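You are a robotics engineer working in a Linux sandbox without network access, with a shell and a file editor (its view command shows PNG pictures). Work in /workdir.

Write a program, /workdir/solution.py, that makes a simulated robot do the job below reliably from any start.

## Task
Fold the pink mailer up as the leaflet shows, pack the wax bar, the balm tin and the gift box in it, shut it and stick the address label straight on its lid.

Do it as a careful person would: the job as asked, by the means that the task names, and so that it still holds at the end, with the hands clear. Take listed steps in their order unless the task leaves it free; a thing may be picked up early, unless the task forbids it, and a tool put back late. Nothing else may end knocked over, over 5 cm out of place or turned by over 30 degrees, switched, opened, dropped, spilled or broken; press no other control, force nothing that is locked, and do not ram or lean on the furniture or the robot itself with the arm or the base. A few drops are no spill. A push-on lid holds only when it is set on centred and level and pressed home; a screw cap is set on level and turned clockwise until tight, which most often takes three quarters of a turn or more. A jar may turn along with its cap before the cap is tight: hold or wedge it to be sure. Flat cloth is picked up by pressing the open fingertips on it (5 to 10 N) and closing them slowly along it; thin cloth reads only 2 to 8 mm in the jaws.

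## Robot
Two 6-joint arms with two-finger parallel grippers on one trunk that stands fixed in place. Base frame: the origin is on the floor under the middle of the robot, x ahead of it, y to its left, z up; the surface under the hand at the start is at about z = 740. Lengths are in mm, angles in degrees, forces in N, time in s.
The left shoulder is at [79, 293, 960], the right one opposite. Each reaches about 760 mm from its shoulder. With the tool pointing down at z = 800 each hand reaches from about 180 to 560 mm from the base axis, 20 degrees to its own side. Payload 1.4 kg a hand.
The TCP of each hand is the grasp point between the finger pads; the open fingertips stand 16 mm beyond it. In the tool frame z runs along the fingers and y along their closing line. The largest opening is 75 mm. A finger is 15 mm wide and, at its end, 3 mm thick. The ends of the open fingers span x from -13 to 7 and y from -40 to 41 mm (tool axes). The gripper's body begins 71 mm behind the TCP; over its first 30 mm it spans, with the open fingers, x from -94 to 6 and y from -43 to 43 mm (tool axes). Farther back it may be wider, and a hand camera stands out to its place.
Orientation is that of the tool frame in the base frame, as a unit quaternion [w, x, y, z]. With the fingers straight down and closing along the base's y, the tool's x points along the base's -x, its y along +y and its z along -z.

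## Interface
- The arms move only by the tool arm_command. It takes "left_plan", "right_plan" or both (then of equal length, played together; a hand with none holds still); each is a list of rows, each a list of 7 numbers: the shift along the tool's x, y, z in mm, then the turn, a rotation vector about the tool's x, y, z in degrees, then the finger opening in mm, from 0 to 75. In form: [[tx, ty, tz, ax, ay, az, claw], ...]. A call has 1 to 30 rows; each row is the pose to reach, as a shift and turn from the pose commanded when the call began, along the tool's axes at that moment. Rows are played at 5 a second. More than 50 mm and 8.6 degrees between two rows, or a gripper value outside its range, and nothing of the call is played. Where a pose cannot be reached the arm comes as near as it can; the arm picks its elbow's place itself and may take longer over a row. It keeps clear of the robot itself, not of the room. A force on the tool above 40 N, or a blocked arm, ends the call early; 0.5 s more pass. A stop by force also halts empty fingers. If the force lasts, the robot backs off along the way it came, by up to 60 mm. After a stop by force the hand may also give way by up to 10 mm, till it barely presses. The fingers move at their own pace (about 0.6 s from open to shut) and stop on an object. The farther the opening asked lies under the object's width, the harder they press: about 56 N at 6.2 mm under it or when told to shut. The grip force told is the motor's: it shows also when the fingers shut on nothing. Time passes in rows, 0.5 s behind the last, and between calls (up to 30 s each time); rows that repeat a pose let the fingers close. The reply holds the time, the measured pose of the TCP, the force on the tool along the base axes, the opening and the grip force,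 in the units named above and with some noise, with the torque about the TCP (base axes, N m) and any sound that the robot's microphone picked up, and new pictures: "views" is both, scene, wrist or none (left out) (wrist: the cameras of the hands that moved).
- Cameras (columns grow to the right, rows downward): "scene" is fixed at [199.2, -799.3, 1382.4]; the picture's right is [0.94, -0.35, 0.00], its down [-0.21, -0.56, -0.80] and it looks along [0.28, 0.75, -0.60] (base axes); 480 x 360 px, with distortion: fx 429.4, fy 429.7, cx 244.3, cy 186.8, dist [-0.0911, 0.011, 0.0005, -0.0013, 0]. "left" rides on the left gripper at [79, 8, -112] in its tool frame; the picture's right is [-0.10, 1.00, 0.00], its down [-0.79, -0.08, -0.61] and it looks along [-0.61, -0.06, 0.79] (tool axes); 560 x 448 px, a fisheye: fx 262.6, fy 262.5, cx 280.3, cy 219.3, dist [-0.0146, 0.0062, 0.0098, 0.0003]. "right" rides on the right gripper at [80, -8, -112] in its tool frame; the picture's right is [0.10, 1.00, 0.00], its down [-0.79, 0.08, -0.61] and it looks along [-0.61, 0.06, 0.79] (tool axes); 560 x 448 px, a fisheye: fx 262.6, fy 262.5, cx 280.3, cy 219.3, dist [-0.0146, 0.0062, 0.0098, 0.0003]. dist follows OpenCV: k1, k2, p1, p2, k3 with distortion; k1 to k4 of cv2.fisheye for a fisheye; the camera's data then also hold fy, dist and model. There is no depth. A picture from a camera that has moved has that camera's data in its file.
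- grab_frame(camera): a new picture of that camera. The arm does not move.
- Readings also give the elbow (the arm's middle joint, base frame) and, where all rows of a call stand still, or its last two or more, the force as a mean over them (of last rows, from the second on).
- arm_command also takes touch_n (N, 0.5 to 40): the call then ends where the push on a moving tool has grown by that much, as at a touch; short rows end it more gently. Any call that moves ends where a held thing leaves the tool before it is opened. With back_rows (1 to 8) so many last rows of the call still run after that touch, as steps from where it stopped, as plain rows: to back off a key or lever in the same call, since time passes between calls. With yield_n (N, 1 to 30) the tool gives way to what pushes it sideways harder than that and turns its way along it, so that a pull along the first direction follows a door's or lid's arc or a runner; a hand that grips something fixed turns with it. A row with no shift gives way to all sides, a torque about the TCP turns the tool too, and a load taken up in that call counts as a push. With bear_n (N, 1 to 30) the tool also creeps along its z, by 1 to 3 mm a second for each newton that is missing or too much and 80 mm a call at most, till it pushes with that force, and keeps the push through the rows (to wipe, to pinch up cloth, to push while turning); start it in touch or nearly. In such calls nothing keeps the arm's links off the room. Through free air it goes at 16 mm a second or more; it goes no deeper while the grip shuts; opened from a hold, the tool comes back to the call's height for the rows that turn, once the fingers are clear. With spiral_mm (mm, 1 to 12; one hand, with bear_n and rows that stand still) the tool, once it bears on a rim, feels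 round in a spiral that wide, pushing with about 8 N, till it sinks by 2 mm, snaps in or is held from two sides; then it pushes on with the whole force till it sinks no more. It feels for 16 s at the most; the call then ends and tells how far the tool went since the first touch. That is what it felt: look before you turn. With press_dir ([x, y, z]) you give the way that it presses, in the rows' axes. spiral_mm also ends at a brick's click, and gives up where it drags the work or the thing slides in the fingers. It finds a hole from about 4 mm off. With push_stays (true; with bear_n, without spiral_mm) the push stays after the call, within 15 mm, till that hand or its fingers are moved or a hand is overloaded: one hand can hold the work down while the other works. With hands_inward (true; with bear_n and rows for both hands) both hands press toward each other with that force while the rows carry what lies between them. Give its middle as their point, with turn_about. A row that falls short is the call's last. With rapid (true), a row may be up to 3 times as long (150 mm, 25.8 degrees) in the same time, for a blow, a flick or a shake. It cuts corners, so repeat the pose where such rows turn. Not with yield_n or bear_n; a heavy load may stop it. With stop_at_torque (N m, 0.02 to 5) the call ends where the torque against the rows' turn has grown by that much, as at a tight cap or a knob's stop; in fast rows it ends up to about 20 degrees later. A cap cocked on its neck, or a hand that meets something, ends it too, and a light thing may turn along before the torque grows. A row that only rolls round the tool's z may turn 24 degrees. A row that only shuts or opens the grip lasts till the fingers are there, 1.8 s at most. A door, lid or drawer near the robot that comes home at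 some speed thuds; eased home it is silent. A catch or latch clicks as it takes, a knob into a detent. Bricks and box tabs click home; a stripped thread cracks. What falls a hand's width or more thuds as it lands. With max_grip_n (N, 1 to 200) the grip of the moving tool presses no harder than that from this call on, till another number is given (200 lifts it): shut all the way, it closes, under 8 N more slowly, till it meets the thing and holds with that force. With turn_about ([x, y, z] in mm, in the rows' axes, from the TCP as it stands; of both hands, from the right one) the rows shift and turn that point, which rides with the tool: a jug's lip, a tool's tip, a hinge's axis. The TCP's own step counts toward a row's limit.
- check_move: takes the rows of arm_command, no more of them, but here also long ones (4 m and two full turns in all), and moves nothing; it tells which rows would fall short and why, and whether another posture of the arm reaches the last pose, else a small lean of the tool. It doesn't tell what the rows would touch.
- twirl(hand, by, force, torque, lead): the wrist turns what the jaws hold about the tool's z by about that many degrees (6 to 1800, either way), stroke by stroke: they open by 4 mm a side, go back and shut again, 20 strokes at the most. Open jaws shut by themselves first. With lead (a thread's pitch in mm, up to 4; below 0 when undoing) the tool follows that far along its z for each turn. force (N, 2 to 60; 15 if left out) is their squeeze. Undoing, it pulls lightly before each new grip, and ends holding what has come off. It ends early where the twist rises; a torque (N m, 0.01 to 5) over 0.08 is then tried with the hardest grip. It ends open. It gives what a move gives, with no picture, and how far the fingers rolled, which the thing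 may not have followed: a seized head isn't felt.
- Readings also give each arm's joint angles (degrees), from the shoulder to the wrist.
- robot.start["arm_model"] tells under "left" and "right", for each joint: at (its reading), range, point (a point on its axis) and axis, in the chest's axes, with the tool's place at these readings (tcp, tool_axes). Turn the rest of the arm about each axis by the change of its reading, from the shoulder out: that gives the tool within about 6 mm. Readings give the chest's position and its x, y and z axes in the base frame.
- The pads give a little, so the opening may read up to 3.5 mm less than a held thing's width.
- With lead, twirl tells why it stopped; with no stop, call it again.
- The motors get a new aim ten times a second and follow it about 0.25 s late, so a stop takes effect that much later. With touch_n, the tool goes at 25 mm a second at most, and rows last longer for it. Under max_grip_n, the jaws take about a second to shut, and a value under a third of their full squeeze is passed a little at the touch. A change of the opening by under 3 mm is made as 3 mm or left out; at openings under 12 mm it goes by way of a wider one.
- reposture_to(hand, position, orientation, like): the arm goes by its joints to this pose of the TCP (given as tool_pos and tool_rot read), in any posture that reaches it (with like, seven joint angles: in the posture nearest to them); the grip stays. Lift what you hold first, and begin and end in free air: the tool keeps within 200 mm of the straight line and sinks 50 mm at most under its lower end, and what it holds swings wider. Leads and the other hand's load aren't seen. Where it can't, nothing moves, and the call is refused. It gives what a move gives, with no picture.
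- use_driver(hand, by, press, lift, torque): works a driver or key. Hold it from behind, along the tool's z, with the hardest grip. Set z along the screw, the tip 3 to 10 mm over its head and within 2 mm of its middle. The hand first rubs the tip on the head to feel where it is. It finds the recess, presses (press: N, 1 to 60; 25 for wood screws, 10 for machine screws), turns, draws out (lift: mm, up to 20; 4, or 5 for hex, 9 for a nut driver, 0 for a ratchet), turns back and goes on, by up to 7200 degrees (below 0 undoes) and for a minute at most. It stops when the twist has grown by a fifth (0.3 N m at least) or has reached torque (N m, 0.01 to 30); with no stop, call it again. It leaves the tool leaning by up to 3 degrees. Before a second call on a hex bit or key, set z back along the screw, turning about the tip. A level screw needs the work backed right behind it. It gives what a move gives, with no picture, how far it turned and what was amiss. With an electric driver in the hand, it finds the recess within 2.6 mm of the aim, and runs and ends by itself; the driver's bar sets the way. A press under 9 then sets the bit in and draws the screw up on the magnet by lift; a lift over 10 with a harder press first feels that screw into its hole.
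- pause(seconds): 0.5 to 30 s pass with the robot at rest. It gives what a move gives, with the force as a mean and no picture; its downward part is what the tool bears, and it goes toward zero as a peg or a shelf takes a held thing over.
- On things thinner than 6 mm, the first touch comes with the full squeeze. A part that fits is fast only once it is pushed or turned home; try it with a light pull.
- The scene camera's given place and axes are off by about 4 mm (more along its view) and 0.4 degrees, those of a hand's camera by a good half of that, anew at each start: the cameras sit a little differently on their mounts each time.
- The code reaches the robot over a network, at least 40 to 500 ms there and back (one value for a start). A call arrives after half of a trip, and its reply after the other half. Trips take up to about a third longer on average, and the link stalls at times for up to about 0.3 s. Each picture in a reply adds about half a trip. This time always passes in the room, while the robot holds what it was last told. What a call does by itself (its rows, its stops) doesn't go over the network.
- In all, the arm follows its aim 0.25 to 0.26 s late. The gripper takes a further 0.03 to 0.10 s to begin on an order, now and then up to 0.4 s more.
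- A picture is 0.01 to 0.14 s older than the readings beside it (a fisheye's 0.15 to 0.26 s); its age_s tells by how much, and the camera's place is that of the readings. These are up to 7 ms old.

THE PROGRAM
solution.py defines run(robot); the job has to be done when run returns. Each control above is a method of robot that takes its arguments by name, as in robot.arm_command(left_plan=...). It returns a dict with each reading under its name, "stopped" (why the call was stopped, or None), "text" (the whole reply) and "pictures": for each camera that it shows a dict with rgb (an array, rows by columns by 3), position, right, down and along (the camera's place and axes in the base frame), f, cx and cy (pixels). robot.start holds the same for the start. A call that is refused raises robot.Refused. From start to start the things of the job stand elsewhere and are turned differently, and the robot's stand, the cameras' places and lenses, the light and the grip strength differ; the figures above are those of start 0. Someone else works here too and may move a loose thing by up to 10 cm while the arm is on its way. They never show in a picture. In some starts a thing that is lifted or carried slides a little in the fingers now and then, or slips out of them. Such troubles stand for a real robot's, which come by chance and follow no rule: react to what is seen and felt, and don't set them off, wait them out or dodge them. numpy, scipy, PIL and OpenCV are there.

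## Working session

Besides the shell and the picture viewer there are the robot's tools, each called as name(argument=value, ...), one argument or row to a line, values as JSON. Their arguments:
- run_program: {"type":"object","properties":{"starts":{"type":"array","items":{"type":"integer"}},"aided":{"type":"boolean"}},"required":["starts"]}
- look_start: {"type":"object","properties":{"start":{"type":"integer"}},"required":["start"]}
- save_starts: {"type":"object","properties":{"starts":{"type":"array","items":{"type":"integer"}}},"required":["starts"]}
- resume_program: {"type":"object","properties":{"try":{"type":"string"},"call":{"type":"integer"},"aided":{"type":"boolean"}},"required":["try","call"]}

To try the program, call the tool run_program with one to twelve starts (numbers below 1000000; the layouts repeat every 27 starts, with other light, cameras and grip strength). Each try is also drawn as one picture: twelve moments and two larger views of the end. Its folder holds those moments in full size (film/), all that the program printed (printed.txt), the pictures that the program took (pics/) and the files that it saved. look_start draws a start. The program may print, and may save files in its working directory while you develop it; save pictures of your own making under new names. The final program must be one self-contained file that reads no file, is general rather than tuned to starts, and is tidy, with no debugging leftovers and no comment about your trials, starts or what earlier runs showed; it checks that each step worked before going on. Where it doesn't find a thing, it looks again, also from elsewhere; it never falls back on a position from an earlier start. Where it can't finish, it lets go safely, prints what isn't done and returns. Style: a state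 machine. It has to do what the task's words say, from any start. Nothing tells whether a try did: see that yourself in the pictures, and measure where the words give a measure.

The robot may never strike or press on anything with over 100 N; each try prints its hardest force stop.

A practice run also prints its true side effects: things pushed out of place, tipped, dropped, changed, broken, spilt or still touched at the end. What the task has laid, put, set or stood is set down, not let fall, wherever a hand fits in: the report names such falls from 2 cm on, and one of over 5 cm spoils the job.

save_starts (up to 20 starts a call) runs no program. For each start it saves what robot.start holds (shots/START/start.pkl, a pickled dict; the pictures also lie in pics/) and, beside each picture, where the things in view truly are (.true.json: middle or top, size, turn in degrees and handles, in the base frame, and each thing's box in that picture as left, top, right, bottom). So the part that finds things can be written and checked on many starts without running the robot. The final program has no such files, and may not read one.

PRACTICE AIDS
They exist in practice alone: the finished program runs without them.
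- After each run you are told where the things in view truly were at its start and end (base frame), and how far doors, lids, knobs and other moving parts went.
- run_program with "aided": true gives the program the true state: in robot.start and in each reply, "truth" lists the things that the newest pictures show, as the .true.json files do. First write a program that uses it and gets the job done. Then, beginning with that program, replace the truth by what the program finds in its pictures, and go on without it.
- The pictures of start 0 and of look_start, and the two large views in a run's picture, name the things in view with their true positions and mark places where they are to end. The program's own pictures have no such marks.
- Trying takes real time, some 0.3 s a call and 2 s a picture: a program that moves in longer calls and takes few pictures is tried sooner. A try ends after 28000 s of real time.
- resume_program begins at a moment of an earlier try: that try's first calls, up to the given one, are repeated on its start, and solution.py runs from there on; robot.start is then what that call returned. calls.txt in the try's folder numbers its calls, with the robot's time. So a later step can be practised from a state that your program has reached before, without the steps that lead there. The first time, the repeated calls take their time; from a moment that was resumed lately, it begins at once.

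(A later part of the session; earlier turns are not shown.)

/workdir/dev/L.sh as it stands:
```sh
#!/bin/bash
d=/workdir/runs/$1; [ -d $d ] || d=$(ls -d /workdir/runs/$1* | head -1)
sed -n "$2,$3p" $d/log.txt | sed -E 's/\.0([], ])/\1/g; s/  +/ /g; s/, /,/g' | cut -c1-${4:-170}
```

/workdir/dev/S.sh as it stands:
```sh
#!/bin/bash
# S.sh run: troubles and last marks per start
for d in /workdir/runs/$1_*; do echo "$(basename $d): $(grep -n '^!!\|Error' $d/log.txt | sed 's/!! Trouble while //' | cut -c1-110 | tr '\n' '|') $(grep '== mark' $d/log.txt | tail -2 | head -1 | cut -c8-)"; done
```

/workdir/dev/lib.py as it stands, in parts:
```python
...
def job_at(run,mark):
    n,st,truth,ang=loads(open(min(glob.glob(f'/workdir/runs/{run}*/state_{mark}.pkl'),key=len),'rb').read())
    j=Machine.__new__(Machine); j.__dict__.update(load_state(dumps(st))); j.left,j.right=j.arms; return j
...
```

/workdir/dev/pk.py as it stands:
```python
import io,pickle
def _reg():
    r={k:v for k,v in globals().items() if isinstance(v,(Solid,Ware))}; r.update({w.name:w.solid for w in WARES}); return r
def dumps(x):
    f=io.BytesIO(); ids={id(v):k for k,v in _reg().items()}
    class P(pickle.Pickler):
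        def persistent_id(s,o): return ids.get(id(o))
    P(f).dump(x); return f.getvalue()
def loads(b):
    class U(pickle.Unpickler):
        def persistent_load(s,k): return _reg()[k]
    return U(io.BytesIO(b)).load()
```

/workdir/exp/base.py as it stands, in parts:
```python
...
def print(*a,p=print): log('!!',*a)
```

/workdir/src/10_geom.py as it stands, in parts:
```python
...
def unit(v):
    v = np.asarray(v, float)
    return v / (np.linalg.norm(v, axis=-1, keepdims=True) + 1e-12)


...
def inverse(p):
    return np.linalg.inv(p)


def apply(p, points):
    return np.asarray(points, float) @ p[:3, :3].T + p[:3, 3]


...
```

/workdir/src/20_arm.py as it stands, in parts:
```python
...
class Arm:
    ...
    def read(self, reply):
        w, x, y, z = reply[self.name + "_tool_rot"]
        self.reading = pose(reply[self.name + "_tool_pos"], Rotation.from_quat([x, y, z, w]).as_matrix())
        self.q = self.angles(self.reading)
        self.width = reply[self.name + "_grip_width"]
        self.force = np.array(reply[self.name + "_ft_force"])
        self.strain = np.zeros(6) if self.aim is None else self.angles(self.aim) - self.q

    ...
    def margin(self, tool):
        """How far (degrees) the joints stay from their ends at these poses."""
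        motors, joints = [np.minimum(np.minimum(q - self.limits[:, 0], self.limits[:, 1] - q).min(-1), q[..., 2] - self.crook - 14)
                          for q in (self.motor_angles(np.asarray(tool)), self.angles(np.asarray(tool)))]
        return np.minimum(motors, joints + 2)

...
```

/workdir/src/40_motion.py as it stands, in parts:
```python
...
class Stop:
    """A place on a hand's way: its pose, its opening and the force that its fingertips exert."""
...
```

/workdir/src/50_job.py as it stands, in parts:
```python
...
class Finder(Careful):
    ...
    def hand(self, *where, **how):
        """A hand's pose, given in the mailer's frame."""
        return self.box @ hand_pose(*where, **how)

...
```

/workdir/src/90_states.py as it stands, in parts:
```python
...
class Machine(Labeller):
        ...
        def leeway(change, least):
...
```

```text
truly, at the start (base frame, mm): pink mailer middle [380.0, -39.0, 741.0], turned -100.0 degrees; wax bar middle [434.0, 320.0, 753.0], turned -90.0 degrees; pink mailer inside top [384.0, -39.0, 743.0], turned -100.0 degrees; balm tin middle [346.0, 315.0, 753.0], turned -79.0 degrees; gift box middle [522.0, 325.0, 753.0], turned -83.0 degrees; address label middle [439.0, -390.0, 815.0], turned -100.0 degrees; pink mailer right front ear middle [273.0, -136.0, 741.0], turned to -0.0 degrees (shut 90.0, open 0.0); pink mailer right outer wall middle [358.0, -163.0, 741.0], turned to -0.0 degrees (shut 90.0, open 0.0); pink mailer front wall middle [293.0, -23.0, 741.0], turned to 0.0 degrees (shut 90.0, open 0.0); pink mailer right wall top middle [351.0, -198.0, 741.0], turned to 0.0 degrees (shut 90.0, open 0.0); pink mailer right inner wall middle [345.0, -233.0, 741.0], turned to 0.0 degrees (shut 90.0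, open 0.0); pink mailer right back ear middle [446.0, -168.0, 741.0], turned to 0.0 degrees (shut 90.0, open 0.0); pink mailer back wall middle [468.0, -55.0, 741.0], turned to -0.0 degrees (shut 90.0, open 0.0); pink mailer left inner wall middle [415.0, 155.0, 741.0], turned to 0.0 degrees (shut 90.0, open 0.0); pink mailer left wall top middle [409.0, 121.0, 741.0], turned to 0.0 degrees (shut 90.0, open 0.0); order tray middle [434.0, 320.0, 744.0], turned -87.0 degrees
truly, at the end (base frame, mm): address label middle [418.0, -1.0, 806.0], turned -94.0 degrees; pink mailer left wall top middle [422.0, 109.0, 806.0], turned to 90.5 degrees (shut 90.0, open 0.0); pink mailer right wall top middle [410.0, -71.0, 807.0], turned to 89.6 degrees (shut 90.0, open 0.0); pink mailer left outer wall middle [422.0, 112.0, 774.0], turned to 89.6 degrees (shut 90.0, open 0.0); pink mailer left lid wing middle [423.0, 101.0, 780.0], turned to 90.5 degrees (shut 90.0, open 0.0); pink mailer right outer wall middle [409.0, -74.0, 774.0], turned to 89.6 degrees (shut 90.0, open 0.0); pink mailer right lid wing middle [412.0, -62.0, 780.0], turned to 92.0 degrees (shut 90.0, open 0.0); pink mailer left inner wall middle [422.0, 105.0, 774.0], turned to 88.8 degrees (shut 90.0, open 0.0); pink mailer right inner wall middle [410.0, -67.0, 775.0], turned to 89.8 degrees (shut 90.0, open 0.0); pink mailer lid middle [416.0, 19.0, 804.0], turned to 91.4 degrees (shut 90.0, open 0.0); pink mailer front wall middle [359.0, 23.0, 774.0], turned to 89.3 degrees (shut 90.0, open 0.0); order tray middle [434.0, 320.0, 744.0], turned -87.0 degrees; label feeder middle [476.0, -396.0, 777.0], turned -100.0 degrees
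truly, parts that move: pink mailer right front ear turns from 90 (shut) to 0 (open) degrees: -0 at the start, -27.9 to 143.5 on the way, 89.5 at the end; pink mailer right outer wall turns from 90 (shut) to 0 (open) degrees: -0 at the start, -0 to 95.6 on the way, 89.6 at the end; pink mailer front wall turns from 90 (shut) to 0 (open) degrees: 0 at the start, 0 to 147.1 on the way, 89.3 at the end; pink mailer right wall top turns from 90 (shut) to 0 (open) degrees: 0 at the start, 0 to 98.5 on the way, 89.6 at the end; pink mailer right inner wall turns from 90 (shut) to 0 (open) degrees: 0 at the start, 0 to 98.5 on the way, 89.8 at the end; pink mailer right back ear turns from 90 (shut) to 0 (open) degrees: 0 at the start, 0 to 144.2 on the way, 89.5 at the end; pink mailer back wall turns from 90 (shut) to 0 (open) degrees: -0 at the start, -0 to 91.2 on the way, 91 at the end; pink mailer left inner wall turns from 90 (shut) to 0 (open) degrees: 0 at the start, 0 to 110.4 on the way, 88.8 at the end

start 3066: the program ran to its end; ended at 1304 s after 538 calls; force stops 0; side effects: none; picture: runs/155_start3066/film.png
truly, at the start (base frame, mm): pink mailer middle [399.0, -10.0, 741.0], turned -103.0 degrees; wax bar middle [441.0, 357.0, 753.0], turned -76.0 degrees; pink mailer inside top [403.0, -10.0, 743.0], turned -103.0 degrees; balm tin middle [357.0, 331.0, 753.0], turned -65.0 degrees; gift box middle [525.0, 384.0, 753.0], turned -69.0 degrees; address label middle [439.0, -307.0, 815.0], turned -110.0 degrees; label feeder middle [475.0, -320.0, 777.0], turned -110.0 degrees; pink mailer left front ear middle [339.0, 122.0, 741.0], turned to -0.0 degrees (shut 90.0, open 0.0); pink mailer left inner wall middle [443.0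, 183.0, 741.0], turned to 0.0 degrees (shut 90.0, open 0.0); pink mailer left wall top middle [435.0, 148.0, 741.0], turned to 0.0 degrees (shut 90.0, open 0.0); pink mailer left outer wall middle [427.0, 113.0, 741.0], turned to -0.0 degrees (shut 90.0, open 0.0); order tray middle [441.0, 357.0, 744.0], turned -73.0 degrees; orange t-shirt middle [611.0, -519.0, 770.0], its own corners (two of the hem, then the upper outer ends) [[623.0, -551.0, 749.0], [629.0, -525.0, 741.0], [698.0, -461.0, 741.0], [512.0, -546.0, 742.0]], the middle of its top edge [595.0, -476.0, 742.0], 22% lying open; pink mailer right inner wall middle [356.0, -202.0, 741.0], turned to 0.0 degrees (shut 90.0, open 0.0); pink mailer front wall middle [313.0, 10.0, 741.0], turned to 0.0 degrees (shut 90.0, open 0.0); pink mailer left back ear middle [510.0, 83.0, 741.0], turned to 0.0 degrees (shut 90.0, open 0.0)
truly, at the end (base frame, mm): address label middle [424.0, -33.0, 806.0], turned -90.0 degrees; pink mailer left wall top middle [420.0, 83.0, 807.0], turned to 88.7 degrees (shut 90.0, open 0.0); pink mailer right wall top middle [420.0, -98.0, 807.0], turned to 90.2 degrees (shut 90.0, open 0.0); pink mailer left lid wing middle [421.0, 75.0, 780.0], turned to 89.1 degrees (shut 90.0, open 0.0); pink mailer right outer wall middle [420.0, -101.0, 774.0], turned to 89.6 degrees (shut 90.0, open 0.0); pink mailer right lid wing middle [421.0, -90.0, 780.0], turned to 89.1 degrees (shut 90.0, open 0.0); pink mailer left outer wall middle [420.0, 86.0, 774.0], turned to 89.6 degrees (shut 90.0, open 0.0); pink mailer left inner wall middle [420.0, 79.0, 775.0], turned to 90.7 degrees (shut 90.0, open 0.0); pink mailer right inner wall middle [420.0, -94.0, 775.0], turned to 89.2 degrees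 (shut 90.0, open 0.0); pink mailer lid middle [420.0, -8.0, 804.0], turned to 91.3 degrees (shut 90.0, open 0.0); pink mailer front wall middle [363.0, -8.0, 774.0], turned to 89.3 degrees (shut 90.0, open 0.0); label feeder middle [475.0, -320.0, 777.0], turned -110.0 degrees; order tray middle [441.0, 357.0, 744.0], turned -73.0 degrees; orange t-shirt middle [611.0, -519.0, 770.0], its own corners (two of the hem, then the upper outer ends) [[623.0, -551.0, 749.0], [629.0, -525.0, 741.0], [698.0, -461.0, 741.0], [512.0, -546.0, 742.0]], the middle of its top edge [595.0, -476.0, 742.0], 22% lying open
truly, parts that move: pink mailer left front ear turns from 90 (shut) to 0 (open) degrees: -0 at the start, -27.9 to 151 on the way, 89.5 at the end; pink mailer left inner wall turns from 90 (shut) to 0 (open) degrees: 0 at the start, 0 to 109.4 on the way, 90.7 at the end; pink mailer left wall top turns from 90 (shut) to 0 (open) degrees: 0 at the start, 0 to 98.7 on the way, 88.7 at the end; pink mailer left outer wall turns from 90 (shut) to 0 (open) degrees: -0 at the start, -0 to 95.9 on the way, 89.6 at the end; pink mailer right inner wall turns from 90 (shut) to 0 (open) degrees: 0 at the start, 0 to 107.6 on the way, 89.2 at the end; pink mailer front wall turns from 90 (shut) to 0 (open) degrees: 0 at the start, 0 to 147.1 on the way, 89.3 at the end; pink mailer left back ear turns from 90 (shut) to 0 (open) degrees: 0 at the start, 0 to 145.7 on the way, 89.5 at the end; pink mailer right wall top turns from 90 (shut) to 0 (open) degrees: 0 at the start, 0 to 98.3 on the way, 90.2 at the end

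start 3069: the program ran to its end; ended at 1318 s after 525 calls; force stops 0; side effects: none; picture: runs/155_start3069/film.png
truly, at the start (base frame, mm): pink mailer middle [429.0, -98.0, 741.0], turned -78.0 degrees; wax bar middle [509.0, 248.0, 753.0], turned -83.0 degrees; pink mailer inside top [433.0, -97.0, 743.0], turned -78.0 degrees; balm tin middle [422.0, 233.0, 753.0], turned -72.0 degrees; gift box middle [596.0, 262.0, 753.0], turned -76.0 degrees; address label middle [503.0, -424.0, 815.0], turned -117.0 degrees; pink mailer right front ear middle [367.0, -229.0, 741.0], turned to -0.0 degrees (shut 90.0, open 0.0); pink mailer left inner wall middle [387.0, 95.0, 741.0], turned to 0.0 degrees (shut 90.0, open 0.0); pink mailer right outer wall middle [455.0, -221.0, 741.0], turned to -0.0 degrees (shut 90.0, open 0.0); pink mailer front wall middle [342.0, -117.0, 741.0], turned to 0.0 degrees (shut 90.0, open 0.0); pink mailer left wall top middle [395.0, 60.0, 741.0], turned to 0.0 degrees (shut 90.0, open 0.0); pink mailer left front ear middle [319.0, -4.0, 741.0], turned to -0.0 degrees (shut 90.0, open 0.0); pink mailer right wall top middle [463.0, -256.0, 741.0], turned to 0.0 degrees (shut 90.0, open 0.0); pink mailer left outer wall middle [402.0, 25.0, 741.0], turned to -0.0 degrees (shut 90.0, open 0.0); pink mailer right inner wall middle [470.0, -291.0, 741.0], turned to 0.0 degrees (shut 90.0, open 0.0); pink mailer right back ear middle [539.0, -192.0, 741.0], turned to 0.0 degrees (shut 90.0, open 0.0)
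truly, at the end (base frame, mm): address label middle [427.0, -43.0, 806.0], turned -90.0 degrees; pink mailer left wall top middle [423.0, 70.0, 807.0], turned to 89.7 degrees (shut 90.0, open 0.0); pink mailer right wall top middle [423.0, -111.0, 807.0], turned to 89.8 degrees (shut 90.0, open 0.0); pink mailer left lid wing middle [424.0, 62.0, 780.0], turned to 89.1 degrees (shut 90.0, open 0.0); pink mailer left outer wall middle [423.0, 73.0, 774.0], turned to 89.6 degrees (shut 90.0, open 0.0); pink mailer right lid wing middle [425.0, -103.0, 780.0], turned to 89.1 degrees (shut 90.0, open 0.0); pink mailer right outer wall middle [423.0, -114.0, 774.0], turned to 89.6 degrees (shut 90.0, open 0.0); pink mailer left inner wall middle [423.0, 66.0, 775.0], turned to 89.7 degrees (shut 90.0, open 0.0); pink mailer right inner wall middle [423.0, -107.0, 775.0], turned to 89.5 degrees (shut 90.0, open 0.0); pink mailer lid middle [424.0, -20.0, 804.0], turned to 91.4 degrees (shut 90.0, open 0.0); pink mailer front wall middle [366.0, -21.0, 774.0], turned to 89.3 degrees (shut 90.0, open 0.0); pink mailer back wall middle [479.0, -20.0, 774.0], turned to 91.0 degrees (shut 90.0, open 0.0); order tray middle [509.0, 248.0, 744.0], turned -80.0 degrees; label feeder middle [536.0, -441.0, 777.0], turned -117.0 degrees
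truly, parts that move: pink mailer right front ear turns from 90 (shut) to 0 (open) degrees: -0 at the start, -27.9 to 143.3 on the way, 89.5 at the end; pink mailer left inner wall turns from 90 (shut) to 0 (open) degrees: 0 at the start, 0 to 99.3 on the way, 89.7 at the end; pink mailer right outer wall turns from 90 (shut) to 0 (open) degrees: -0 at the start, -0 to 95.6 on the way, 89.6 at the end; pink mailer front wall turns from 90 (shut) to 0 (open) degrees: 0 at the start, 0 to 147 on the way, 89.3 at the end; pink mailer left wall top turns from 90 (shut) to 0 (open) degrees: 0 at the start, 0 to 98.9 on the way, 89.7 at the end; pink mailer left front ear turns from 90 (shut) to 0 (open) degrees: -0 at the start, -27.9 to 145.8 on the way, 89.5 at the end; pink mailer right wall top turns from 90 (shut) to 0 (open) degrees: 0 at the start, 0 to 99.1 on the way, 89.8 at the end; pink mailer left outer wall turns from 90 (shut) to 0 (open) degrees: -0 at the start, -0 to 95.5 on the way, 89.6 at the end

start 3072: the program ran to its end; ended at 1357 s after 545 calls; force stops 1, the hardest at 40 N; side effects: none; picture: runs/155_start3072/film.png
truly, at the start (base frame, mm): pink mailer middle [406.0, -129.0, 741.0], turned -68.0 degrees; wax bar middle [484.0, 183.0, 753.0], turned -118.0 degrees; pink mailer inside top [410.0, -127.0, 743.0], turned -68.0 degrees; balm tin middle [405.0, 221.0, 753.0], turned -107.0 degrees; gift box middle [563.0, 145.0, 753.0], turned -111.0 degrees; address label middle [448.0, -442.0, 815.0], turned -113.0 degrees; pink mailer front wall middle [324.0, -162.0, 741.0], turned to 0.0 degrees (shut 90.0, open 0.0); pink mailer left front ear middle [281.0, -56.0, 741.0], turned to -0.0 degrees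 (shut 90.0, open 0.0); pink mailer left outer wall middle [358.0, -12.0, 741.0], turned to -0.0 degrees (shut 90.0, open 0.0); pink mailer right front ear middle [369.0, -268.0, 741.0], turned to -0.0 degrees (shut 90.0, open 0.0); pink mailer left wall top middle [344.0, 21.0, 741.0], turned to 0.0 degrees (shut 90.0, open 0.0); pink mailer right outer wall middle [454.0, -245.0, 741.0], turned to -0.0 degrees (shut 90.0, open 0.0); pink mailer left inner wall middle [331.0, 54.0, 741.0], turned to 0.0 degrees (shut 90.0, open 0.0); pink mailer back wall middle [488.0, -95.0, 741.0], turned to -0.0 degrees (shut 90.0, open 0.0); pink mailer left back ear middle [443.0, 11.0, 741.0], turned to 0.0 degrees (shut 90.0, open 0.0); pink mailer right wall top middle [468.0, -278.0, 741.0], turned to 0.0 degrees (shut 90.0, open 0.0)
truly, at the end (base frame, mm): address label middle [419.0, -39.0, 806.0], turned -94.0 degrees; pink mailer right wall top middle [410.0, -108.0, 807.0], turned to 89.4 degrees (shut 90.0, open 0.0); pink mailer left wall top middle [417.0, 72.0, 807.0], turned to 88.6 degrees (shut 90.0, open 0.0); pink mailer right lid wing middle [411.0, -101.0, 780.0], turned to 89.1 degrees (shut 90.0, open 0.0); pink mailer right outer wall middle [410.0, -112.0, 774.0], turned to 89.6 degrees (shut 90.0, open 0.0); pink mailer left lid wing middle [418.0, 64.0, 780.0], turned to 89.1 degrees (shut 90.0, open 0.0); pink mailer left outer wall middle [418.0, 75.0, 774.0], turned to 89.6 degrees (shut 90.0, open 0.0); pink mailer right inner wall middle [410.0, -105.0, 775.0], turned to 90.0 degrees (shut 90.0, open 0.0); pink mailer left inner wall middle [417.0, 68.0, 775.0], turned to 90.8 degrees (shut 90.0, open 0.0); pink mailer lid middle [414.0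, -18.0, 804.0], turned to 91.3 degrees (shut 90.0, open 0.0); order tray middle [484.0, 183.0, 744.0], turned -115.0 degrees; pink mailer front wall middle [357.0, -16.0, 774.0], turned to 89.3 degrees (shut 90.0, open 0.0); label feeder middle [483.0, -457.0, 777.0], turned -113.0 degrees; mailer leaflet middle [821.0, -158.0, 873.0], turned -78.0 degrees
truly, parts that move: pink mailer front wall turns from 90 (shut) to 0 (open) degrees: 0 at the start, 0 to 145.2 on the way, 89.3 at the end; pink mailer left front ear turns from 90 (shut) to 0 (open) degrees: -0 at the start, -23.9 to 151.6 on the way, 89.5 at the end; pink mailer left outer wall turns from 90 (shut) to 0 (open) degrees: -0 at the start, -0 to 95 on the way, 89.6 at the end; pink mailer right front ear turns from 90 (shut) to 0 (open) degrees: -0 at the start, -23.9 to 145.4 on the way, 89.5 at the end; pink mailer left wall top turns from 90 (shut) to 0 (open) degrees: 0 at the start, 0 to 98.6 on the way, 88.6 at the end; pink mailer right outer wall turns from 90 (shut) to 0 (open) degrees: -0 at the start, -0 to 96.4 on the way, 89.6 at the end; pink mailer left inner wall turns from 90 (shut) to 0 (open) degrees: 0 at the start, 0 to 107.4 on the way, 90.8 at the end; pink mailer back wall turns from 90 (shut) to 0 (open) degrees: -0 at the start, -0 to 91.2 on the way, 91.1 at the end

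start 3073: the program ran to its end; ended at 1487 s after 590 calls; force stops 0; side effects: none; picture: runs/155_start3073/film.png
truly, at the start (base frame, mm): pink mailer middle [362.0, -144.0, 741.0], turned -53.0 degrees; wax bar middle [478.0, 206.0, 753.0], turned -105.0 degrees; pink mailer inside top [365.0, -142.0, 743.0], turned -53.0 degrees; balm tin middle [392.0, 224.0, 753.0], turned -94.0 degrees; gift box middle [564.0, 188.0, 753.0], turned -98.0 degrees; address label middle [474.0, -445.0, 815.0], turned -118.0 degrees; pink mailer front wall middle [291.0, -198.0, 741.0], turned to 0.0 degrees (shut 90.0, open 0.0); pink mailer right front ear middle [362.0, -289.0, 741.0], turned to -0.0 degrees (shut 90.0, open 0.0); pink mailer right outer wall middle [438.0, -244.0, 741.0], turned to -0.0 degrees (shut 90.0, open 0.0); pink mailer right wall top middle [460.0, -273.0, 741.0], turned to 0.0 degrees (shut 90.0, open 0.0); pink mailer back wall middle [433.0, -90.0, 741.0], turned to -0.0 degrees (shut 90.0, open 0.0); pink mailer left front ear middle [222.0, -106.0, 741.0], turned to -0.0 degrees (shut 90.0, open 0.0); pink mailer right back ear middle [501.0, -182.0, 741.0], turned to 0.0 degrees (shut 90.0, open 0.0); pink mailer left outer wall middle [285.0, -44.0, 741.0], turned to -0.0 degrees (shut 90.0, open 0.0); pink mailer right inner wall middle [481.0, -301.0, 741.0], turned to 0.0 degrees (shut 90.0, open 0.0); pink mailer left wall top middle [264.0, -15.0, 741.0], turned to -0.0 degrees (shut 90.0, open 0.0)
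truly, at the end (base frame, mm): address label middle [426.0, -65.0, 806.0], turned -87.0 degrees; pink mailer left wall top middle [416.0, 49.0, 807.0], turned to 87.5 degrees (shut 90.0, open 0.0); pink mailer right wall top middle [427.0, -132.0, 807.0], turned to 89.9 degrees (shut 90.0, open 0.0); pink mailer left lid wing middle [418.0, 41.0, 780.0], turned to 89.9 degrees (shut 90.0, open 0.0); pink mailer left outer wall middle [416.0, 52.0, 774.0], turned to 89.6 degrees (shut 90.0, open 0.0); pink mailer left inner wall middle [416.0, 45.0, 775.0], turned to 91.9 degrees (shut 90.0, open 0.0); pink mailer right outer wall middle [427.0, -135.0, 774.0], turned to 89.6 degrees (shut 90.0, open 0.0); pink mailer right lid wing middle [427.0, -123.0, 780.0], turned to 90.1 degrees (shut 90.0, open 0.0); pink mailer right inner wall middle [426.0, -128.0, 775.0], turned to 89.4 degrees (shut 90.0, open 0.0); pink mailer lid middle [422.0, -41.0, 804.0], turned to 91.3 degrees (shut 90.0, open 0.0); pink mailer front wall middle [365.0, -45.0, 774.0], turned to 89.3 degrees (shut 90.0, open 0.0); order tray middle [478.0, 206.0, 744.0], turned -102.0 degrees; label feeder middle [508.0, -462.0, 777.0], turned -118.0 degrees; mailer leaflet middle [824.0, -151.0, 873.0], turned -97.0 degrees
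truly, parts that move: pink mailer front wall turns from 90 (shut) to 0 (open) degrees: 0 at the start, 0 to 146.9 on the way, 89.3 at the end; pink mailer right front ear turns from 90 (shut) to 0 (open) degrees: -0 at the start, -27.9 to 144.4 on the way, 89.5 at the end; pink mailer right outer wall turns from 90 (shut) to 0 (open) degrees: -0 at the start, -0 to 95.7 on the way, 89.6 at the end; pink mailer right wall top turns from 90 (shut) to 0 (open) degrees: 0 at the start, 0 to 98.2 on the way, 89.9 at the end; pink mailer back wall turns from 90 (shut) to 0 (open) degrees: -0 at the start, -0 to 91.2 on the way, 91.1 at the end; pink mailer left front ear turns from 90 (shut) to 0 (open) degrees: -0 at the start, -27.9 to 151.2 on the way, 89.5 at the end; pink mailer right back ear turns from 90 (shut) to 0 (open) degrees: 0 at the start, 0 to 143.8 on the way, 89.5 at the end; pink mailer left outer wall turns from 90 (shut) to 0 (open) degrees: -0 at the start, -0 to 95.1 on the way, 89.6 at the end

start 3076: the program ran to its end; ended at 1211 s after 524 calls; force stops 0; side effects: none; picture: runs/155_start3076/film.png
truly, at the start (base frame, mm): pink mailer middle [416.0, -2.0, 741.0], turned -96.0 degrees; wax bar middle [455.0, 336.0, 753.0], turned -116.0 degrees; pink mailer inside top [420.0, -2.0, 743.0], turned -96.0 degrees; balm tin middle [374.0, 371.0, 753.0], turned -105.0 degrees; gift box middle [536.0, 301.0, 753.0], turned -109.0 degrees; address label middle [476.0, -334.0, 815.0], turned -92.0 degrees; label feeder middle [514.0, -335.0, 777.0], turned -92.0 degrees; pink mailer right inner wall middle [394.0, -198.0, 741.0], turned to 0.0 degrees (shut 90.0, open 0.0); pink mailer right wall top middle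 [398.0, -163.0, 741.0], turned to 0.0 degrees (shut 90.0, open 0.0); order tray middle [455.0, 336.0, 744.0], turned -113.0 degrees; pink mailer right outer wall middle [402.0, -127.0, 741.0], turned to -0.0 degrees (shut 90.0, open 0.0); pink mailer right front ear middle [316.0, -106.0, 741.0], turned to -0.0 degrees (shut 90.0, open 0.0); orange t-shirt middle [611.0, -519.0, 770.0], its own corners (two of the hem, then the upper outer ends) [[623.0, -551.0, 749.0], [630.0, -525.0, 741.0], [698.0, -461.0, 741.0], [512.0, -546.0, 742.0]], the middle of its top edge [595.0, -475.0, 742.0], 22% lying open; pink mailer right back ear middle [490.0, -126.0, 741.0], turned to 0.0 degrees (shut 90.0, open 0.0)
truly, at the end (base frame, mm): address label middle [422.0, -30.0, 806.0], turned -91.0 degrees; pink mailer right wall top middle [422.0, -97.0, 807.0], turned to 89.2 degrees (shut 90.0, open 0.0); pink mailer left wall top middle [425.0, 83.0, 807.0], turned to 89.6 degrees (shut 90.0, open 0.0); pink mailer right lid wing middle [423.0, -89.0, 780.0], turned to 89.1 degrees (shut 90.0, open 0.0); pink mailer right outer wall middle [422.0, -101.0, 774.0], turned to 89.6 degrees (shut 90.0, open 0.0); pink mailer left lid wing middle [426.0, 75.0, 780.0], turned to 89.1 degrees (shut 90.0, open 0.0); pink mailer left outer wall middle [425.0, 87.0, 774.0], turned to 89.6 degrees (shut 90.0, open 0.0); pink mailer right inner wall middle [422.0, -93.0, 775.0], turned to 90.1 degrees (shut 90.0, open 0.0); pink mailer left inner wall middle [425.0, 79.0, 775.0], turned to 89.8 degrees (shut 90.0, open 0.0); pink mailer lid middle [424.0, -7.0, 804.0], turned to 91.3 degrees (shut 90.0, open 0.0); pink mailer front wall middle [366.0, -6.0, 774.0], turned to 89.3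 degrees (shut 90.0, open 0.0); label feeder middle [514.0, -335.0, 777.0], turned -92.0 degrees; order tray middle [455.0, 336.0, 744.0], turned -113.0 degrees; orange t-shirt middle [611.0, -519.0, 770.0], its own corners (two of the hem, then the upper outer ends) [[623.0, -551.0, 749.0], [630.0, -525.0, 741.0], [698.0, -461.0, 741.0], [512.0, -546.0, 742.0]], the middle of its top edge [595.0, -475.0, 742.0], 22% lying open
truly, parts that move: pink mailer right inner wall turns from 90 (shut) to 0 (open) degrees: 0 at the start, 0 to 110.6 on the way, 90.1 at the end; pink mailer right wall top turns from 90 (shut) to 0 (open) degrees: 0 at the start, 0 to 98.1 on the way, 89.2 at the end; pink mailer right outer wall turns from 90 (shut) to 0 (open) degrees: -0 at the start, -0 to 95.1 on the way, 89.6 at the end; pink mailer right front ear turns from 90 (shut) to 0 (open) degrees: -0 at the start, -27.9 to 141.6 on the way, 89.5 at the end; pink mailer right back ear turns from 90 (shut) to 0 (open) degrees: 0 at the start, 0 to 144 on the way, 89.5 at the end; pink mailer front wall turns from 90 (shut) to 0 (open) degrees: 0 at the start, 0 to 147 on the way, 89.3 at the end; pink mailer back wall turns from 90 (shut) to 0 (open) degrees: -0 at the start, -0.1 to 91.2 on the way, 91.1 at the end; pink mailer right lid wing turns from 90 (shut) to 0 (open) degrees: 0 at the start, -1.5 to 150.4 on the way, 89.1 at the end
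```

```bash
cd /workdir && cp bak/final_149.py solution.py; dev/S.sh 155 | cut -c1-330
```

```text
155_start3051:   None 567 t 1349.8
155_start3052:   None 528 t 1263.3
155_start3056:   None 525 t 1379.5
155_start3060: 232:pressing the lid shut: the lid stands at 84 degrees.|238:pressing the lid shut: the lid stands at 85 degrees.|244:pressing the lid shut: the lid stands at 85 degrees.|250:pressing the lid shut: the lid stands at 85 degrees.|256:pressing the lid shut: the lid stands at 85 degrees.|257:!! Not done: pressing the 
155_start3061: 238:pressing the lid shut: the lid stands at 79 degrees.|244:pressing the lid shut: the lid stands at 79 degrees.|250:pressing the lid shut: the lid stands at 80 degrees.|256:pressing the lid shut: the lid stands at 79 degrees.|262:pressing the lid shut: the lid stands at 80 degrees.|263:!! Not done: pressing the 
155_start3063:   None 520 t 1485.5
155_start3064: 211:pressing the lid shut: the lid stands at 81 degrees.|  None 549 t 1395.7
155_start3066:   None 538 t 1302.8
155_start3069:   None 525 t 1317.4
155_start3072: 25:raising the front wall: the front has slipped off the finger.|  None 545 t 1356.7
155_start3073:   None 590 t 1486.2
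155_start3076:   None 524 t 1210.3
```

```bash
cd /workdir && for s in 3060 3061 3064; do echo "== $s"; n=$(grep -n "mark squaring_the_wings" runs/155_start$s/log.txt | head -1 | cut -d: -f1); dev/L.sh 155_start$s $n $((n+62)) 170 | grep -v "steer" | awk '/Trouble/{c++} c<1{print}'; grep -E "^ *ware" runs/155_start$s/log.txt | awk '{a[$2]=$0} END{for(k in a) print a[k]}'; done
```

```text
== 3060
== mark squaring_the_wings 438 t 1029.4
 ware balm (-6,49,12) 0
[446] squeezed |
 ware balm (-9,48,13) 0
[451] seen (423,54,-1) [-1.9 -0.5 0. ] sh0.98 LW=88/88 RW=90/84
== mark creasing_the_tuck_flap 451 t 1073.4
[457] seen (425,56,-1) [ 0.4 2.5 -0.1] sh0.97 RW=82/84
[462] turned [425,54,741] -1 0 back=85.4 lid=-37 tuck=121 LW=88 RW=84 | l (-25,84,56) (1,-4,1) F(1,-1,11) w9 r (98,-33,154) (-3,2,2) F(-3,-3,2) w2
[466] tuck back=90.6 tuck=70 | r (-20,-62,204) (0,0,0) F(1,2,-1) w40
[469] seen (428,56,-2) [ 3.4 1.9 -0.7] sh0.95 tuck=71/70
== mark tucking_the_flap_in 469 t 1126.2
[475] seen (426,54,-1) [ 1.5 -0.2 -0.1] sh0.94 
[483] seen (426,51,-1) [ 1. -2.8 -0.1] sh0.97 tuck=109/108 RW=90/84
[487] seen (423,54,-1) [-1.4 -0.3 0.2] sh0.99 lid=16/15 tuck=121/126
[488] lower back=91.1 lid=27 tuck=134 | r (8,-12,118) (17,-2,6) F(2,0,4) w45
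[490] seen (423,55,-1) [-1.4 1.3 0.1] sh0.98 lid=28/27 tuck=131/134
[491] lower [421,53,741] -2 0 | r (7,-15,111) (27,-3,19) F(4,0,3) w46
[493] seen (421,55,-1) [-0.3 2.2 0.8] sh0.99 
[494] lower [422,54,741] -1 0 lid=44 RW=88 RT=94 RI=86 | r (1,-12,94) (23,-1,25) F(-3,-3,9) w46
[496] seen (423,56,-1) [-0.1 1.8 0.6] sh0.99 lid=46/44
[497] lower [445,63,757] -3 14 front=91.2 lid=53 | r (-3,-2,100) (15,10,60) F(-8,-3,20) w46
 ware wax (2,-1,28) 14
 ware balm (-10,49,27) 14
 ware gift (-4,-50,26) 14
[499] seen (434,58,-1) [ 1.9 -4.9 1.7] sh0.90 lid=54/53 tuck=121/135
[500] lower [482,82,769] 0 30 front=85.8 lid=58 | r (1,13,89) (32,39,109) F(-8,-3,35) w46
 ware balm (-31,50,24) 30
 ware gift (-30,-50,24) 30
[502] seen (455,73,12) [-3. -8.9 11. ] sh0.91 lid=64/58 tuck=108/133
[505] home [485,76,741] 3 0 front=89.1 back=90.6 lid=82 tuck=96 | r (-81,-12,69) (-18,-11,-18) F(0,0,10) w73
 ware wax (-17,0,12) 0
 ware balm (-29,52,13) 0
 ware gift (-29,-51,12) 0
[507] shut back=88.9 | r (-79,-12,68) (-17,-11,-19) F(-2,1,12) w73
[513] seen (487,76,4) [-0.5 -0.8 0.3] sh0.98 lid=84 tuck=91
[516] seen (488,77,4) [-0.2 0.6 0.4] sh0.97 tuck=98
== mark pressing_the_lid_shut 516 t 1259.7
[520] shut [487,77,741] 4 0 back=89.4 | l (-26,149,176) (0,0,1) F(-3,-2,-1) w75 r (-32,-9,83) (-3,-3,12) F(-1,-2,18) w0
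[525] seen (487,77,4) [-0.8 0.5 0.2] sh0.97 

      ware balm (-29,52,13) 0
      ware wax  (-17,0,12) 0
      ware gift (-29,-51,12) 0
== 3061
== mark squaring_the_wings 466 t 1017.0
 ware balm (-7,48,12) 0
 ware wax (-17,0,12) 0
 ware gift (-6,-49,12) 0
 ware balm (-10,49,12) 0
[474] squeezed |
[479] seen (439,-10,1) [-1.6 -0.6 -0. ] sh0.98 LW=88/89 RW=87/88
== mark creasing_the_tuck_flap 479 t 1060.4
[485] seen (439,-9,0) [-1.2 1.6 -0.2] sh0.96 
[490] turned [442,-10,741] 1 0 back=84.9 lid=-38 tuck=123 LW=89 RW=88 | l (-24,87,57) (1,-1,2) F(0,-1,12) w9 r (99,-35,153) (-2,0,0) F(-4,-3,3) w2
[494] tuck [442,-10,741] 0 0 back=90.6 tuck=71 | r (-18,-64,203) (-1,1,-1) F(1,0,-1) w40
[497] seen (443,-10,0) [ 2.6 0.1 -0.4] sh0.95 tuck=71
== mark tucking_the_flap_in 497 t 1110.2
[503] seen (443,-11,0) [ 0.8 -0.2 -0. ] sh0.93 tuck=64/71 RW=91/88
 pinch_ridge (22,50) [(11,'plate','lid',5)]
[511] seen (441,-11,0) [-0.8 -0.1 0. ] sh0.97 lid=5/4 tuck=115/112
[515] seen (441,-13,0) [-1.1 -1.7 0.3] sh0.96 lid=15/15 tuck=110/124
[516] lower [441,-11,741] 0 0 tuck=133 | r (22,-8,138) (0,1,-3) F(-4,-1,4) w41
[518] seen (440,-13,0) [-0.9 -2.4 0.1] sh0.95 tuck=109/133
[519] lower [438,-11,741] 0 0 back=91 lid=8 tuck=139 | r (27,-9,134) (4,-1,-8) F(-2,0,2) w41
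[521] seen (436,-10,0) [-1.5 0.7 0.1] sh0.97 lid=10/8 tuck=112/139
[522] lower [436,-14,741] -1 0 lid=33 tuck=142 | r (4,-18,111) (14,-7,0) F(1,0,4) w39
[524] seen (434,-16,-1) [-1.8 -1.7 -0.5] sh0.97 lid=34/33 tuck=139/142
[525] lower lid=43 | r (0,-13,102) (15,-7,4) F(0,-1,4) w39
[527] seen (434,-16,-1) [-1.6 -1.7 -0.6] sh0.98 lid=44/43
[528] lower [438,-13,741] -1 0 front=90.8 lid=68 | r (-8,-12,78) (14,-6,11) F(-1,-2,9) w39
[530] seen (437,-14,-1) [ 0.3 -1.8 -0.4] sh0.99 lid=68/68 tuck=112/142
[532] home [437,-14,741] -1 0 front=89.2 lid=82 tuck=97 | r (-19,-10,84) (14,4,3) F(0,1,12) w69
[534] shut | r (-20,-9,84) (14,5,3) F(-2,0,12) w69
[540] seen (434,-14,-1) [-1.8 -0.5 -0.2] sh0.94 lid=80 tuck=98
== mark pressing_the_lid_shut 540 t 1214.0
[544] shut back=89.9 | l (-23,149,175) (-1,-1,0) F(0,0,0) w75 r (-28,-10,84) (1,-4,13) F(-2,-3,21) w0
[549] seen (434,-14,-1) [-1.7 -0.6 -0.1] sh0.96 

      ware balm (-10,49,12) 0
      ware wax  (-17,0,12) 0
      ware gift (-6,-49,12) 0
== 3064
== mark squaring_the_wings 402 t 964.7
 ! 407 stopped in row 5 (left hand): the held thing left the tool; the commanded pose is now the measured one
 ware balm (-6,49,12) 0
 ware gift (-5,-51,12) 0
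 ! 411 stopped in row 3 (left hand): the held thing left the tool; the commanded pose is now the measured one
 ware wax (3,-3,13) 0
[416] squeezed |
[421] seen (432,24,-2) [-0.7 -0.5 0.1] sh0.97 LW=85/85 RW=80/80
[425] seen (433,25,-2) [-0.2 0.6 0.1] sh0.97 
 ware gift (-8,-51,12) 0
[433] squeezed |
[438] seen (434,18,-2) [-0.2 0.7 0. ] sh0.98 LW=91/91 RW=90/92
== mark creasing_the_tuck_flap 438 t 1072.7
[444] seen (435,20,-2) [ 0.7 2.5 -0.1] sh0.98 
[449] turned [436,20,742] -2 0 back=85 lid=-38 tuck=123 LW=91 RW=92 | l (-24,86,56) (1,-1,1) F(2,-1,10) w9 r (98,-33,153) (-3,2,0) F(-4,-2,2) w2
[453] tuck [436,20,741] -2 0 back=90.5 lid=-7 tuck=72 | r (-19,-62,206) (0,-1,0) F(0,1,-1) w40
[456] seen (438,18,-2) [ 2.9 0.3 -0.5] sh0.96 lid=-3/-7 tuck=71/72
== mark tucking_the_flap_in 456 t 1124.8
[462] seen (437,18,-2) [ 2.3 0.2 -0.2] sh0.94 RW=94/92
[470] seen (435,19,-2) [ 0.6 1.1 -0. ] sh0.96 lid=3/2 tuck=114/113
[474] seen (431,20,-2) [-1.2 2.1 0. ] sh0.98 lid=12/11 tuck=125/126
[475] lower back=91.2 lid=37 tuck=129 | r (-3,-14,115) (7,-2,3) F(1,1,3) w44
[477] seen (430,21,-2) [-2.9 2.9 -0.1] sh0.98 lid=37/37
[478] lower [434,19,741] -2 0 lid=72 | r (-19,-14,75) (4,-2,1) F(-2,-1,8) w44
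[480] seen (431,19,-3) [-2. 1.7 -0.2] sh0.99 lid=74/72
[482] home [417,19,741] -4 0 lid=78 tuck=99 | r (-31,-12,86) (8,1,4) F(0,-2,14) w72
[484] shut | r (-31,-12,86) (8,2,4) F(-1,0,13) w72
[490] seen (414,19,-4) [-1.6 1. 0.3] sh0.96 lid=80 tuck=99
== mark pressing_the_lid_shut 490 t 1216.2
[494] shut [416,19,741] -4 0 back=90.6 | l (-11,152,175) (0,1,0) F(0,0,2) w75 r (-30,-9,87) (-1,-4,16) F(-1,-5,22) w0
[499] seen (414,19,-4) [-1.6 1. -0.2] sh0.97 

      ware balm (-6,49,12) 0
      ware wax  (3,-3,13) 0
      ware gift (-8,-51,12) 0
```

```bash
cd /workdir && cat > dev/wst.py <<'E'
import re,glob,sys
for f in sorted(g for a in sys.argv[1:] for g in glob.glob(f'/workdir/runs/{a}_*/log.txt')):
    L=open(f).read()
    if 'mark creasing_the_tuck' not in L: continue
    def wares(t):
        d={}
        for m in re.finditer(r'ware (\w+) +\((-?\d+),(-?\d+)',t): d[m[1]]=m[2]+','+m[3]
        return ' '.join(d.get(k,'?') for k in('wax','balm','gift'))
    a,b,c=[L.index('mark '+k) for k in('folding_the_wings','squaring_the_wings','creasing_the_tuck')]
    s=L[b:c]; w=[' '.join(re.findall(r'[LR]W=(\S+)',l)) for l in s.splitlines() if 'seen' in l and 'W=' in l]
    print(f[14:27].replace('start',''),wares(L[:a]),'|',wares(L[:b]),'|',wares(L[:c]),'|',' ; '.join(w),'| low',L.count('] lower '))
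E
python3 dev/wst.py 148 151 155; n=$(grep -n "mark squaring_the_wings" runs/155_start3061/log.txt | head -1 | cut -d: -f1); dev/L.sh 155_start3061 $n $((n+9)) 190; grep -n "Ware(" -A1 src/38* | cut -c1-170; grep -n "self.hold =" src/38*
```

```text
148_1002 8,-2 0,47 0,-48 | 2,2 -14,53 -11,-46 | 2,2 -14,53 -11,-46 | 88/88 89/86 | low 2
148_1012 10,-2 -1,48 2,-50 | 7,-1 -7,48 -2,-50 | 5,2 -9,52 -7,-49 | 82/80 89/86 ; 91/92 | low 2
148_1013 11,-2 3,48 2,-49 | 6,1 -1,50 -4,-47 | 6,1 -1,50 -4,-47 | 89/90 91/90 | low 2
148_1014 7,-1 1,48 2,-48 | 2,2 -5,51 -7,-47 | 2,2 -8,50 -10,-46 | 88/87 89/89 | low 2
148_1015 10,-2 1,49 2,-49 | 7,-1 -6,48 -2,-49 | 4,-1 -9,49 -2,-49 | 86/86 89/89 | low 2
148_1016 10,-3 2,49 0,-50 | 7,-1 -3,49 -3,-50 | 7,-1 -6,49 -6,-50 | 89/88 88/88 | low 2
148_1017 9,0 2,48 -1,-49 | 6,0 -7,49 -4,-49 | 6,0 -7,49 -7,-49 | 89/88 91/90 | low 2
148_1018 9,-4 2,46 3,-51 | 5,-3 -8,48 -5,-50 | 5,-3 -11,47 -5,-50 | 90/90 86/87 | low 2
148_1019 9,-2 -1,45 1,-50 | 6,-2 -7,47 -4,-50 | 6,-2 -10,47 -7,-50 | 88/89 90/89 | low 2
148_1020 8,0 0,47 -1,-48 | 5,1 -5,51 -6,-47 | 2,2 -7,53 -13,-46 | 83/82 90/87 ; 89/89 | low 5
148_1021 5,0 0,47 0,-48 | 2,0 -6,50 -5,-48 | 2,0 -6,50 -8,-49 | 89/89 90/88 | low 2
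148_1022 10,2 1,49 3,-47 | 7,2 -4,50 -2,-46 | 5,-1 -9,47 -2,-49 | 70/69 87/89 ; 91/90 | low 2
151_3025 9,-2 -1,46 0,-49 | 6,0 -7,48 -4,-49 | 6,0 -7,48 -7,-49 | 88/88 89/89 | low 2
151_3026 7,0 0,47 1,-48 | 2,3 -7,52 -6,-46 | -1,3 -10,52 -9,-46 | 90/90 90/88 | low 2
151_3028 12,1 0,48 1,-47 | 9,0 -9,50 -4,-47 | 9,0 -9,50 -4,-47 | 90/90 86/87 | low 2
151_3029 14,-1 1,48 1,-49 | 11,-1 -6,48 -2,-49 | 11,-1 -6,48 -2,-49 | 89/88 87/88 | low 2
151_3031 12,-2 3,46 4,-51 | 9,-3 -2,46 -2,-51 | 9,-3 -5,46 -5,-50 | 88/88 87/89 | low 2
151_3036 13,-3 2,47 5,-50 | 9,-2 -6,47 -4,-50 | 9,-2 -8,48 -7,-49 | 89/89 90/88 | low 2
151_3041 9,-3 -3,50 1,-50 | 6,-3 -8,47 -3,-52 | 3,-2 -11,47 -6,-51 | 88/88 87/88 | low 2
151_3043 6,-2 0,47 2,-48 | 4,0 -1,53 -1,-48 | 4,0 -4,53 -1,-48 | 88/89 88/88 | low 2
151_3044 8,-2 1,48 2,-49 | 4,0 -3,49 -1,-48 | 4,0 -6,49 -1,-48 | 90/90 88/89 | low 2
151_3045 14,-1 3,49 2,-48 | 11,-1 -8,49 -1,-48 | 8,0 -10,50 -4,-49 | 88/86 91/88 | low 2
155_3051 8,-3 1,45 1,-50 | 5,-1 -3,48 -3,-49 | 4,2 -2,51 -6,-47 | 81/80 90/86 ; 90/90 | low 2
155_3052 7,2 0,49 -1,-47 | 2,0 -9,49 -3,-48 | 1,3 -9,49 -6,-47 | 87/87 91/89 | low 2
155_3056 8,2 1,49 -1,-47 | 5,2 -4,50 -4,-48 | 5,2 -7,50 -4,-48 | 89/89 87/88 | low 2
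155_3060 8,1 0,47 1,-48 | 5,1 -3,50 -2,-48 | 5,1 -9,48 -2,-48 | 88/88 90/84 | low 5
155_3061 -11,-2 0,48 1,-49 | -14,0 -4,48 -3,-49 | -17,0 -10,49 -6,-49 | 88/89 87/88 | low 5
155_3063 11,-2 1,47 3,-51 | 7,-2 -8,48 -2,-50 | 4,-2 -13,50 -6,-49 | 84/83 89/86 ; 85/86 | low 2
155_3064 8,-2 1,48 3,-49 | 5,0 -2,49 -2,-48 | 3,-3 -6,49 -8,-51 | 85/85 80/80 ; 91/91 90/92 | low 2
155_3066 11,-2 1,48 0,-49 | 6,0 -7,49 -4,-49 | 6,0 -7,49 -4,-49 | 88/89 90/89 | low 2
155_3069 9,-3 3,48 0,-51 | 4,-2 -5,50 -5,-50 | 1,-1 -9,50 -8,-50 | 89/88 91/88 | low 2
155_3072 12,2 0,51 0,-46 | 9,2 -5,51 -4,-46 | 9,2 -5,51 -4,-46 | 88/88 91/89 | low 3
155_3073 8,-2 1,48 0,-48 | 3,-2 -6,46 -3,-51 | 2,1 -10,51 -7,-49 | 82/81 89/87 ; 90/90 | low 2
155_3076 11,-2 0,47 3,-49 | 8,0 -5,49 0,-49 | 8,0 -8,49 -3,-49 | 89/88 88/88 | low 2
== mark squaring_the_wings 466 t 1017.0
[470] ('steer',[0,-2,0],[-0,2,0]) [433,-6,741] 1 0 back=90.6 lid=-2 LW=126 RW=127 | l (36,54,139) (-2,-2,2) F(3,2,-1) w48 r (36,-53,139) (-3,3,2) F(2,-1,-1) w48
 ware balm (-7,48,12) 0
[471] ('steer',[0.2,-1.7,-0.2],[0.2,1.6,-0.2]) [435,-5,741] 0 0 LW=133 RW=136 | l (36,41,137) (-3,-3,0) F(-1,2,1) w43 r (35,-39,138) (-3,5,2) F(1,0,0) w41
 ware wax (-17,0,12) 0
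 ware gift (-6,-49,12) 0
[472] ('steer',[0.3,-1.2,-0.1],[0.4,0.8,-0.1]) [437,-7,741] 1 0 LW=144 RW=143 | l (42,35,137) (1,0,0) F(-1,1,1) w35 r (42,-34,136) (1,1,-1) F(-2,-1,0) w36
[473] ('steer',[0.2,-1.2,-0.1],[0.2,0.5,0]) [440,-9,741] 1 0 LW=150 RW=151 | l (46,31,137) (2,0,0) F(-2,2,0) w30 r (47,-31,136) (3,1,-1) F(-3,-1,0) w31
 ware balm (-10,49,12) 0
[474] squeezed |
50:WAX = Ware("wax bar", (245, 310), (75, 45, 18), 180, 25, 2, (12, -3.5), 0)
51:TIN = Ware("balm tin", (100, 160), (52, 52, 19), 10, 10, 2, (3, 45.5), -90)
52:GIFT = Ware("gift box", (156, 210), (52, 52, 18), 90, 23, 9, (3, -54), -90)
53-WARES = [WAX, TIN, GIFT]
```

```bash
cd /workdir && n=$(grep -n "mark packing0" runs/155_start3061/log.txt | head -1 | cut -d: -f1); dev/L.sh 155_start3061 $n $((n+22)) 150 | grep -v seen | awk '/packing1/{exit} {print}'; grep -h "\] lower " runs/148_start1020/log.txt runs/155_start3072/log.txt | sed -E 's/\[[0-9., -]*\] [-0-9.]* [0-9]* //' | cut -c1-110; grep -h "\] lower " runs/1[45]*/log.txt | grep -oE "r \([-0-9,]*\) \([-0-9,]*\)" | sed -E 's/.*\(//; s/\)//' | awk -F, '{printf "%d\n", sqrt($1*$1+$2*$2+$3*$3)/5}' | sort -n | uniq -c | awk '{printf "%d+:%d ",$2*5,$1}'
cat > /tmp/e.py <<'E'
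exec(open('/workdir/dev/lib.py').read())
for run in ('155_start3060','155_start3073'):
    j=job_at(run,'tucking_the_flap_in')
    for p in (((-60,120,200),20,45),((-50,110,200),25,40),((-60,100,170),15,45)):
        o=[]
        for a in j.arms:
            t=j.hand((p[0][0],a.side*p[0][1],p[0][2]),-a.side*p[1],p[2]); c=inverse(j.box)@t@a.true_mount
            ang=[round(np.degrees(np.arccos(unit(apply(inverse(c),np.array(q)))[2]))) for q in((0,a.side*82,130),(0,-a.side*82,130),(-56,0,0))]
            o+=[round(a.margin(t)),round(j.leeway(a,[Stop(t,75)])),c[:3,3].round(),ang]
        print(p,*o)
E
python3 /tmp/e.py
```

```text
== mark packing0 357 t 786.8
 at wax (36,239,4) 0.88 0.7 [ 8.4 -1.4 -0.1 -0.2] 0
 at wax (29,224,4) 0.92 0.69 [ 0.5 -15.9 0.4 -1.1] 0
[364] gripped [424,-5,741] 0 0 front=89 back=88.9 | l (27,223,8) (-1,-3,-3) F(-1,1,2) w45 r (-33,-90,115) (-1,0,0) F(1,1,-1) w36
 at wax (9,-3,95) [-3.5 0.5 3.8 -0. 5.8 -0. ] 0.29 [15.3 -1.3 -0.2 0.7] 1
[377] lowered | l (7,-3,13) (-3,0,-2) F(0,0,0) w45 r (-27,-148,177) (2,2,2) F(0,-1,-1) w75
 ware wax (-9,-3,19) 1
[378] down | l (7,-2,7) (-3,2,-3) F(-1,1,4) w45
 ware wax (-11,-2,13) 1
 at wax (-9,-2,4) 0.63 0.47 [ 1. -0.8 1. 0.6] 0
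 at wax (-8,-4,4) 0.99 0.81 [ 1.5 -2.6 1.2 0.7] 0
[547] lower lid=29 tuck=137 | r (2,-15,115) (12,-5,1) F(2,0,2) w44
[550] lower  | r (3,-12,107) (19,-6,10) F(3,0,2) w44
[553] lower lid=44 | r (0,-13,95) (17,-6,14) F(-1,-1,7) w44
[559] lower front=91.2 lid=56 tuck=149 | r (5,-5,92) (23,0,41) F(-7,-4,33) w41
[592] lower back=91.2 lid=67 | r (-23,-11,83) (5,-1,5) F(1,0,1) w45
[486] lower back=91.2 lid=34 tuck=130 | r (0,-13,115) (9,-2,2) F(0,1,3) w47
[489] lower lid=44 | r (-7,-12,104) (9,-2,4) F(1,0,3) w47
[492] lower lid=71 | r (-19,-11,75) (6,-2,5) F(-3,-3,8) w46
0+:65 5+:17 10+:8 15+:4 20+:2 30+:2 45+:1 60+:1 120+:1 ((-60, 120, 200), 20, 45) 39 12 [-197.  180.  236.] [19, 31, 46] 53 12 [-193. -174.  234.] [18, 30, 46]
((-50, 110, 200), 25, 40) 47 12 [-178.  180.  249.] [18, 27, 43] 61 12 [-175. -174.  247.] [18, 27, 43]
((-60, 100, 170), 15, 45) 35 12 [-201.  147.  206.] [12, 30, 44] 53 12 [-198. -142.  204.] [12, 30, 44]
((-60, 120, 200), 20, 45) 51 12 [-193.  176.  236.] [19, 31, 47] 44 12 [-190. -178.  233.] [19, 31, 46]
((-50, 110, 200), 25, 40) 58 12 [-174.  176.  248.] [19, 28, 44] 52 12 [-172. -177.  246.] [18, 28, 44]
((-60, 100, 170), 15, 45) 51 12 [-197.  145.  206.] [13, 31, 45] 40 12 [-195. -146.  203.] [12, 31, 45]
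```

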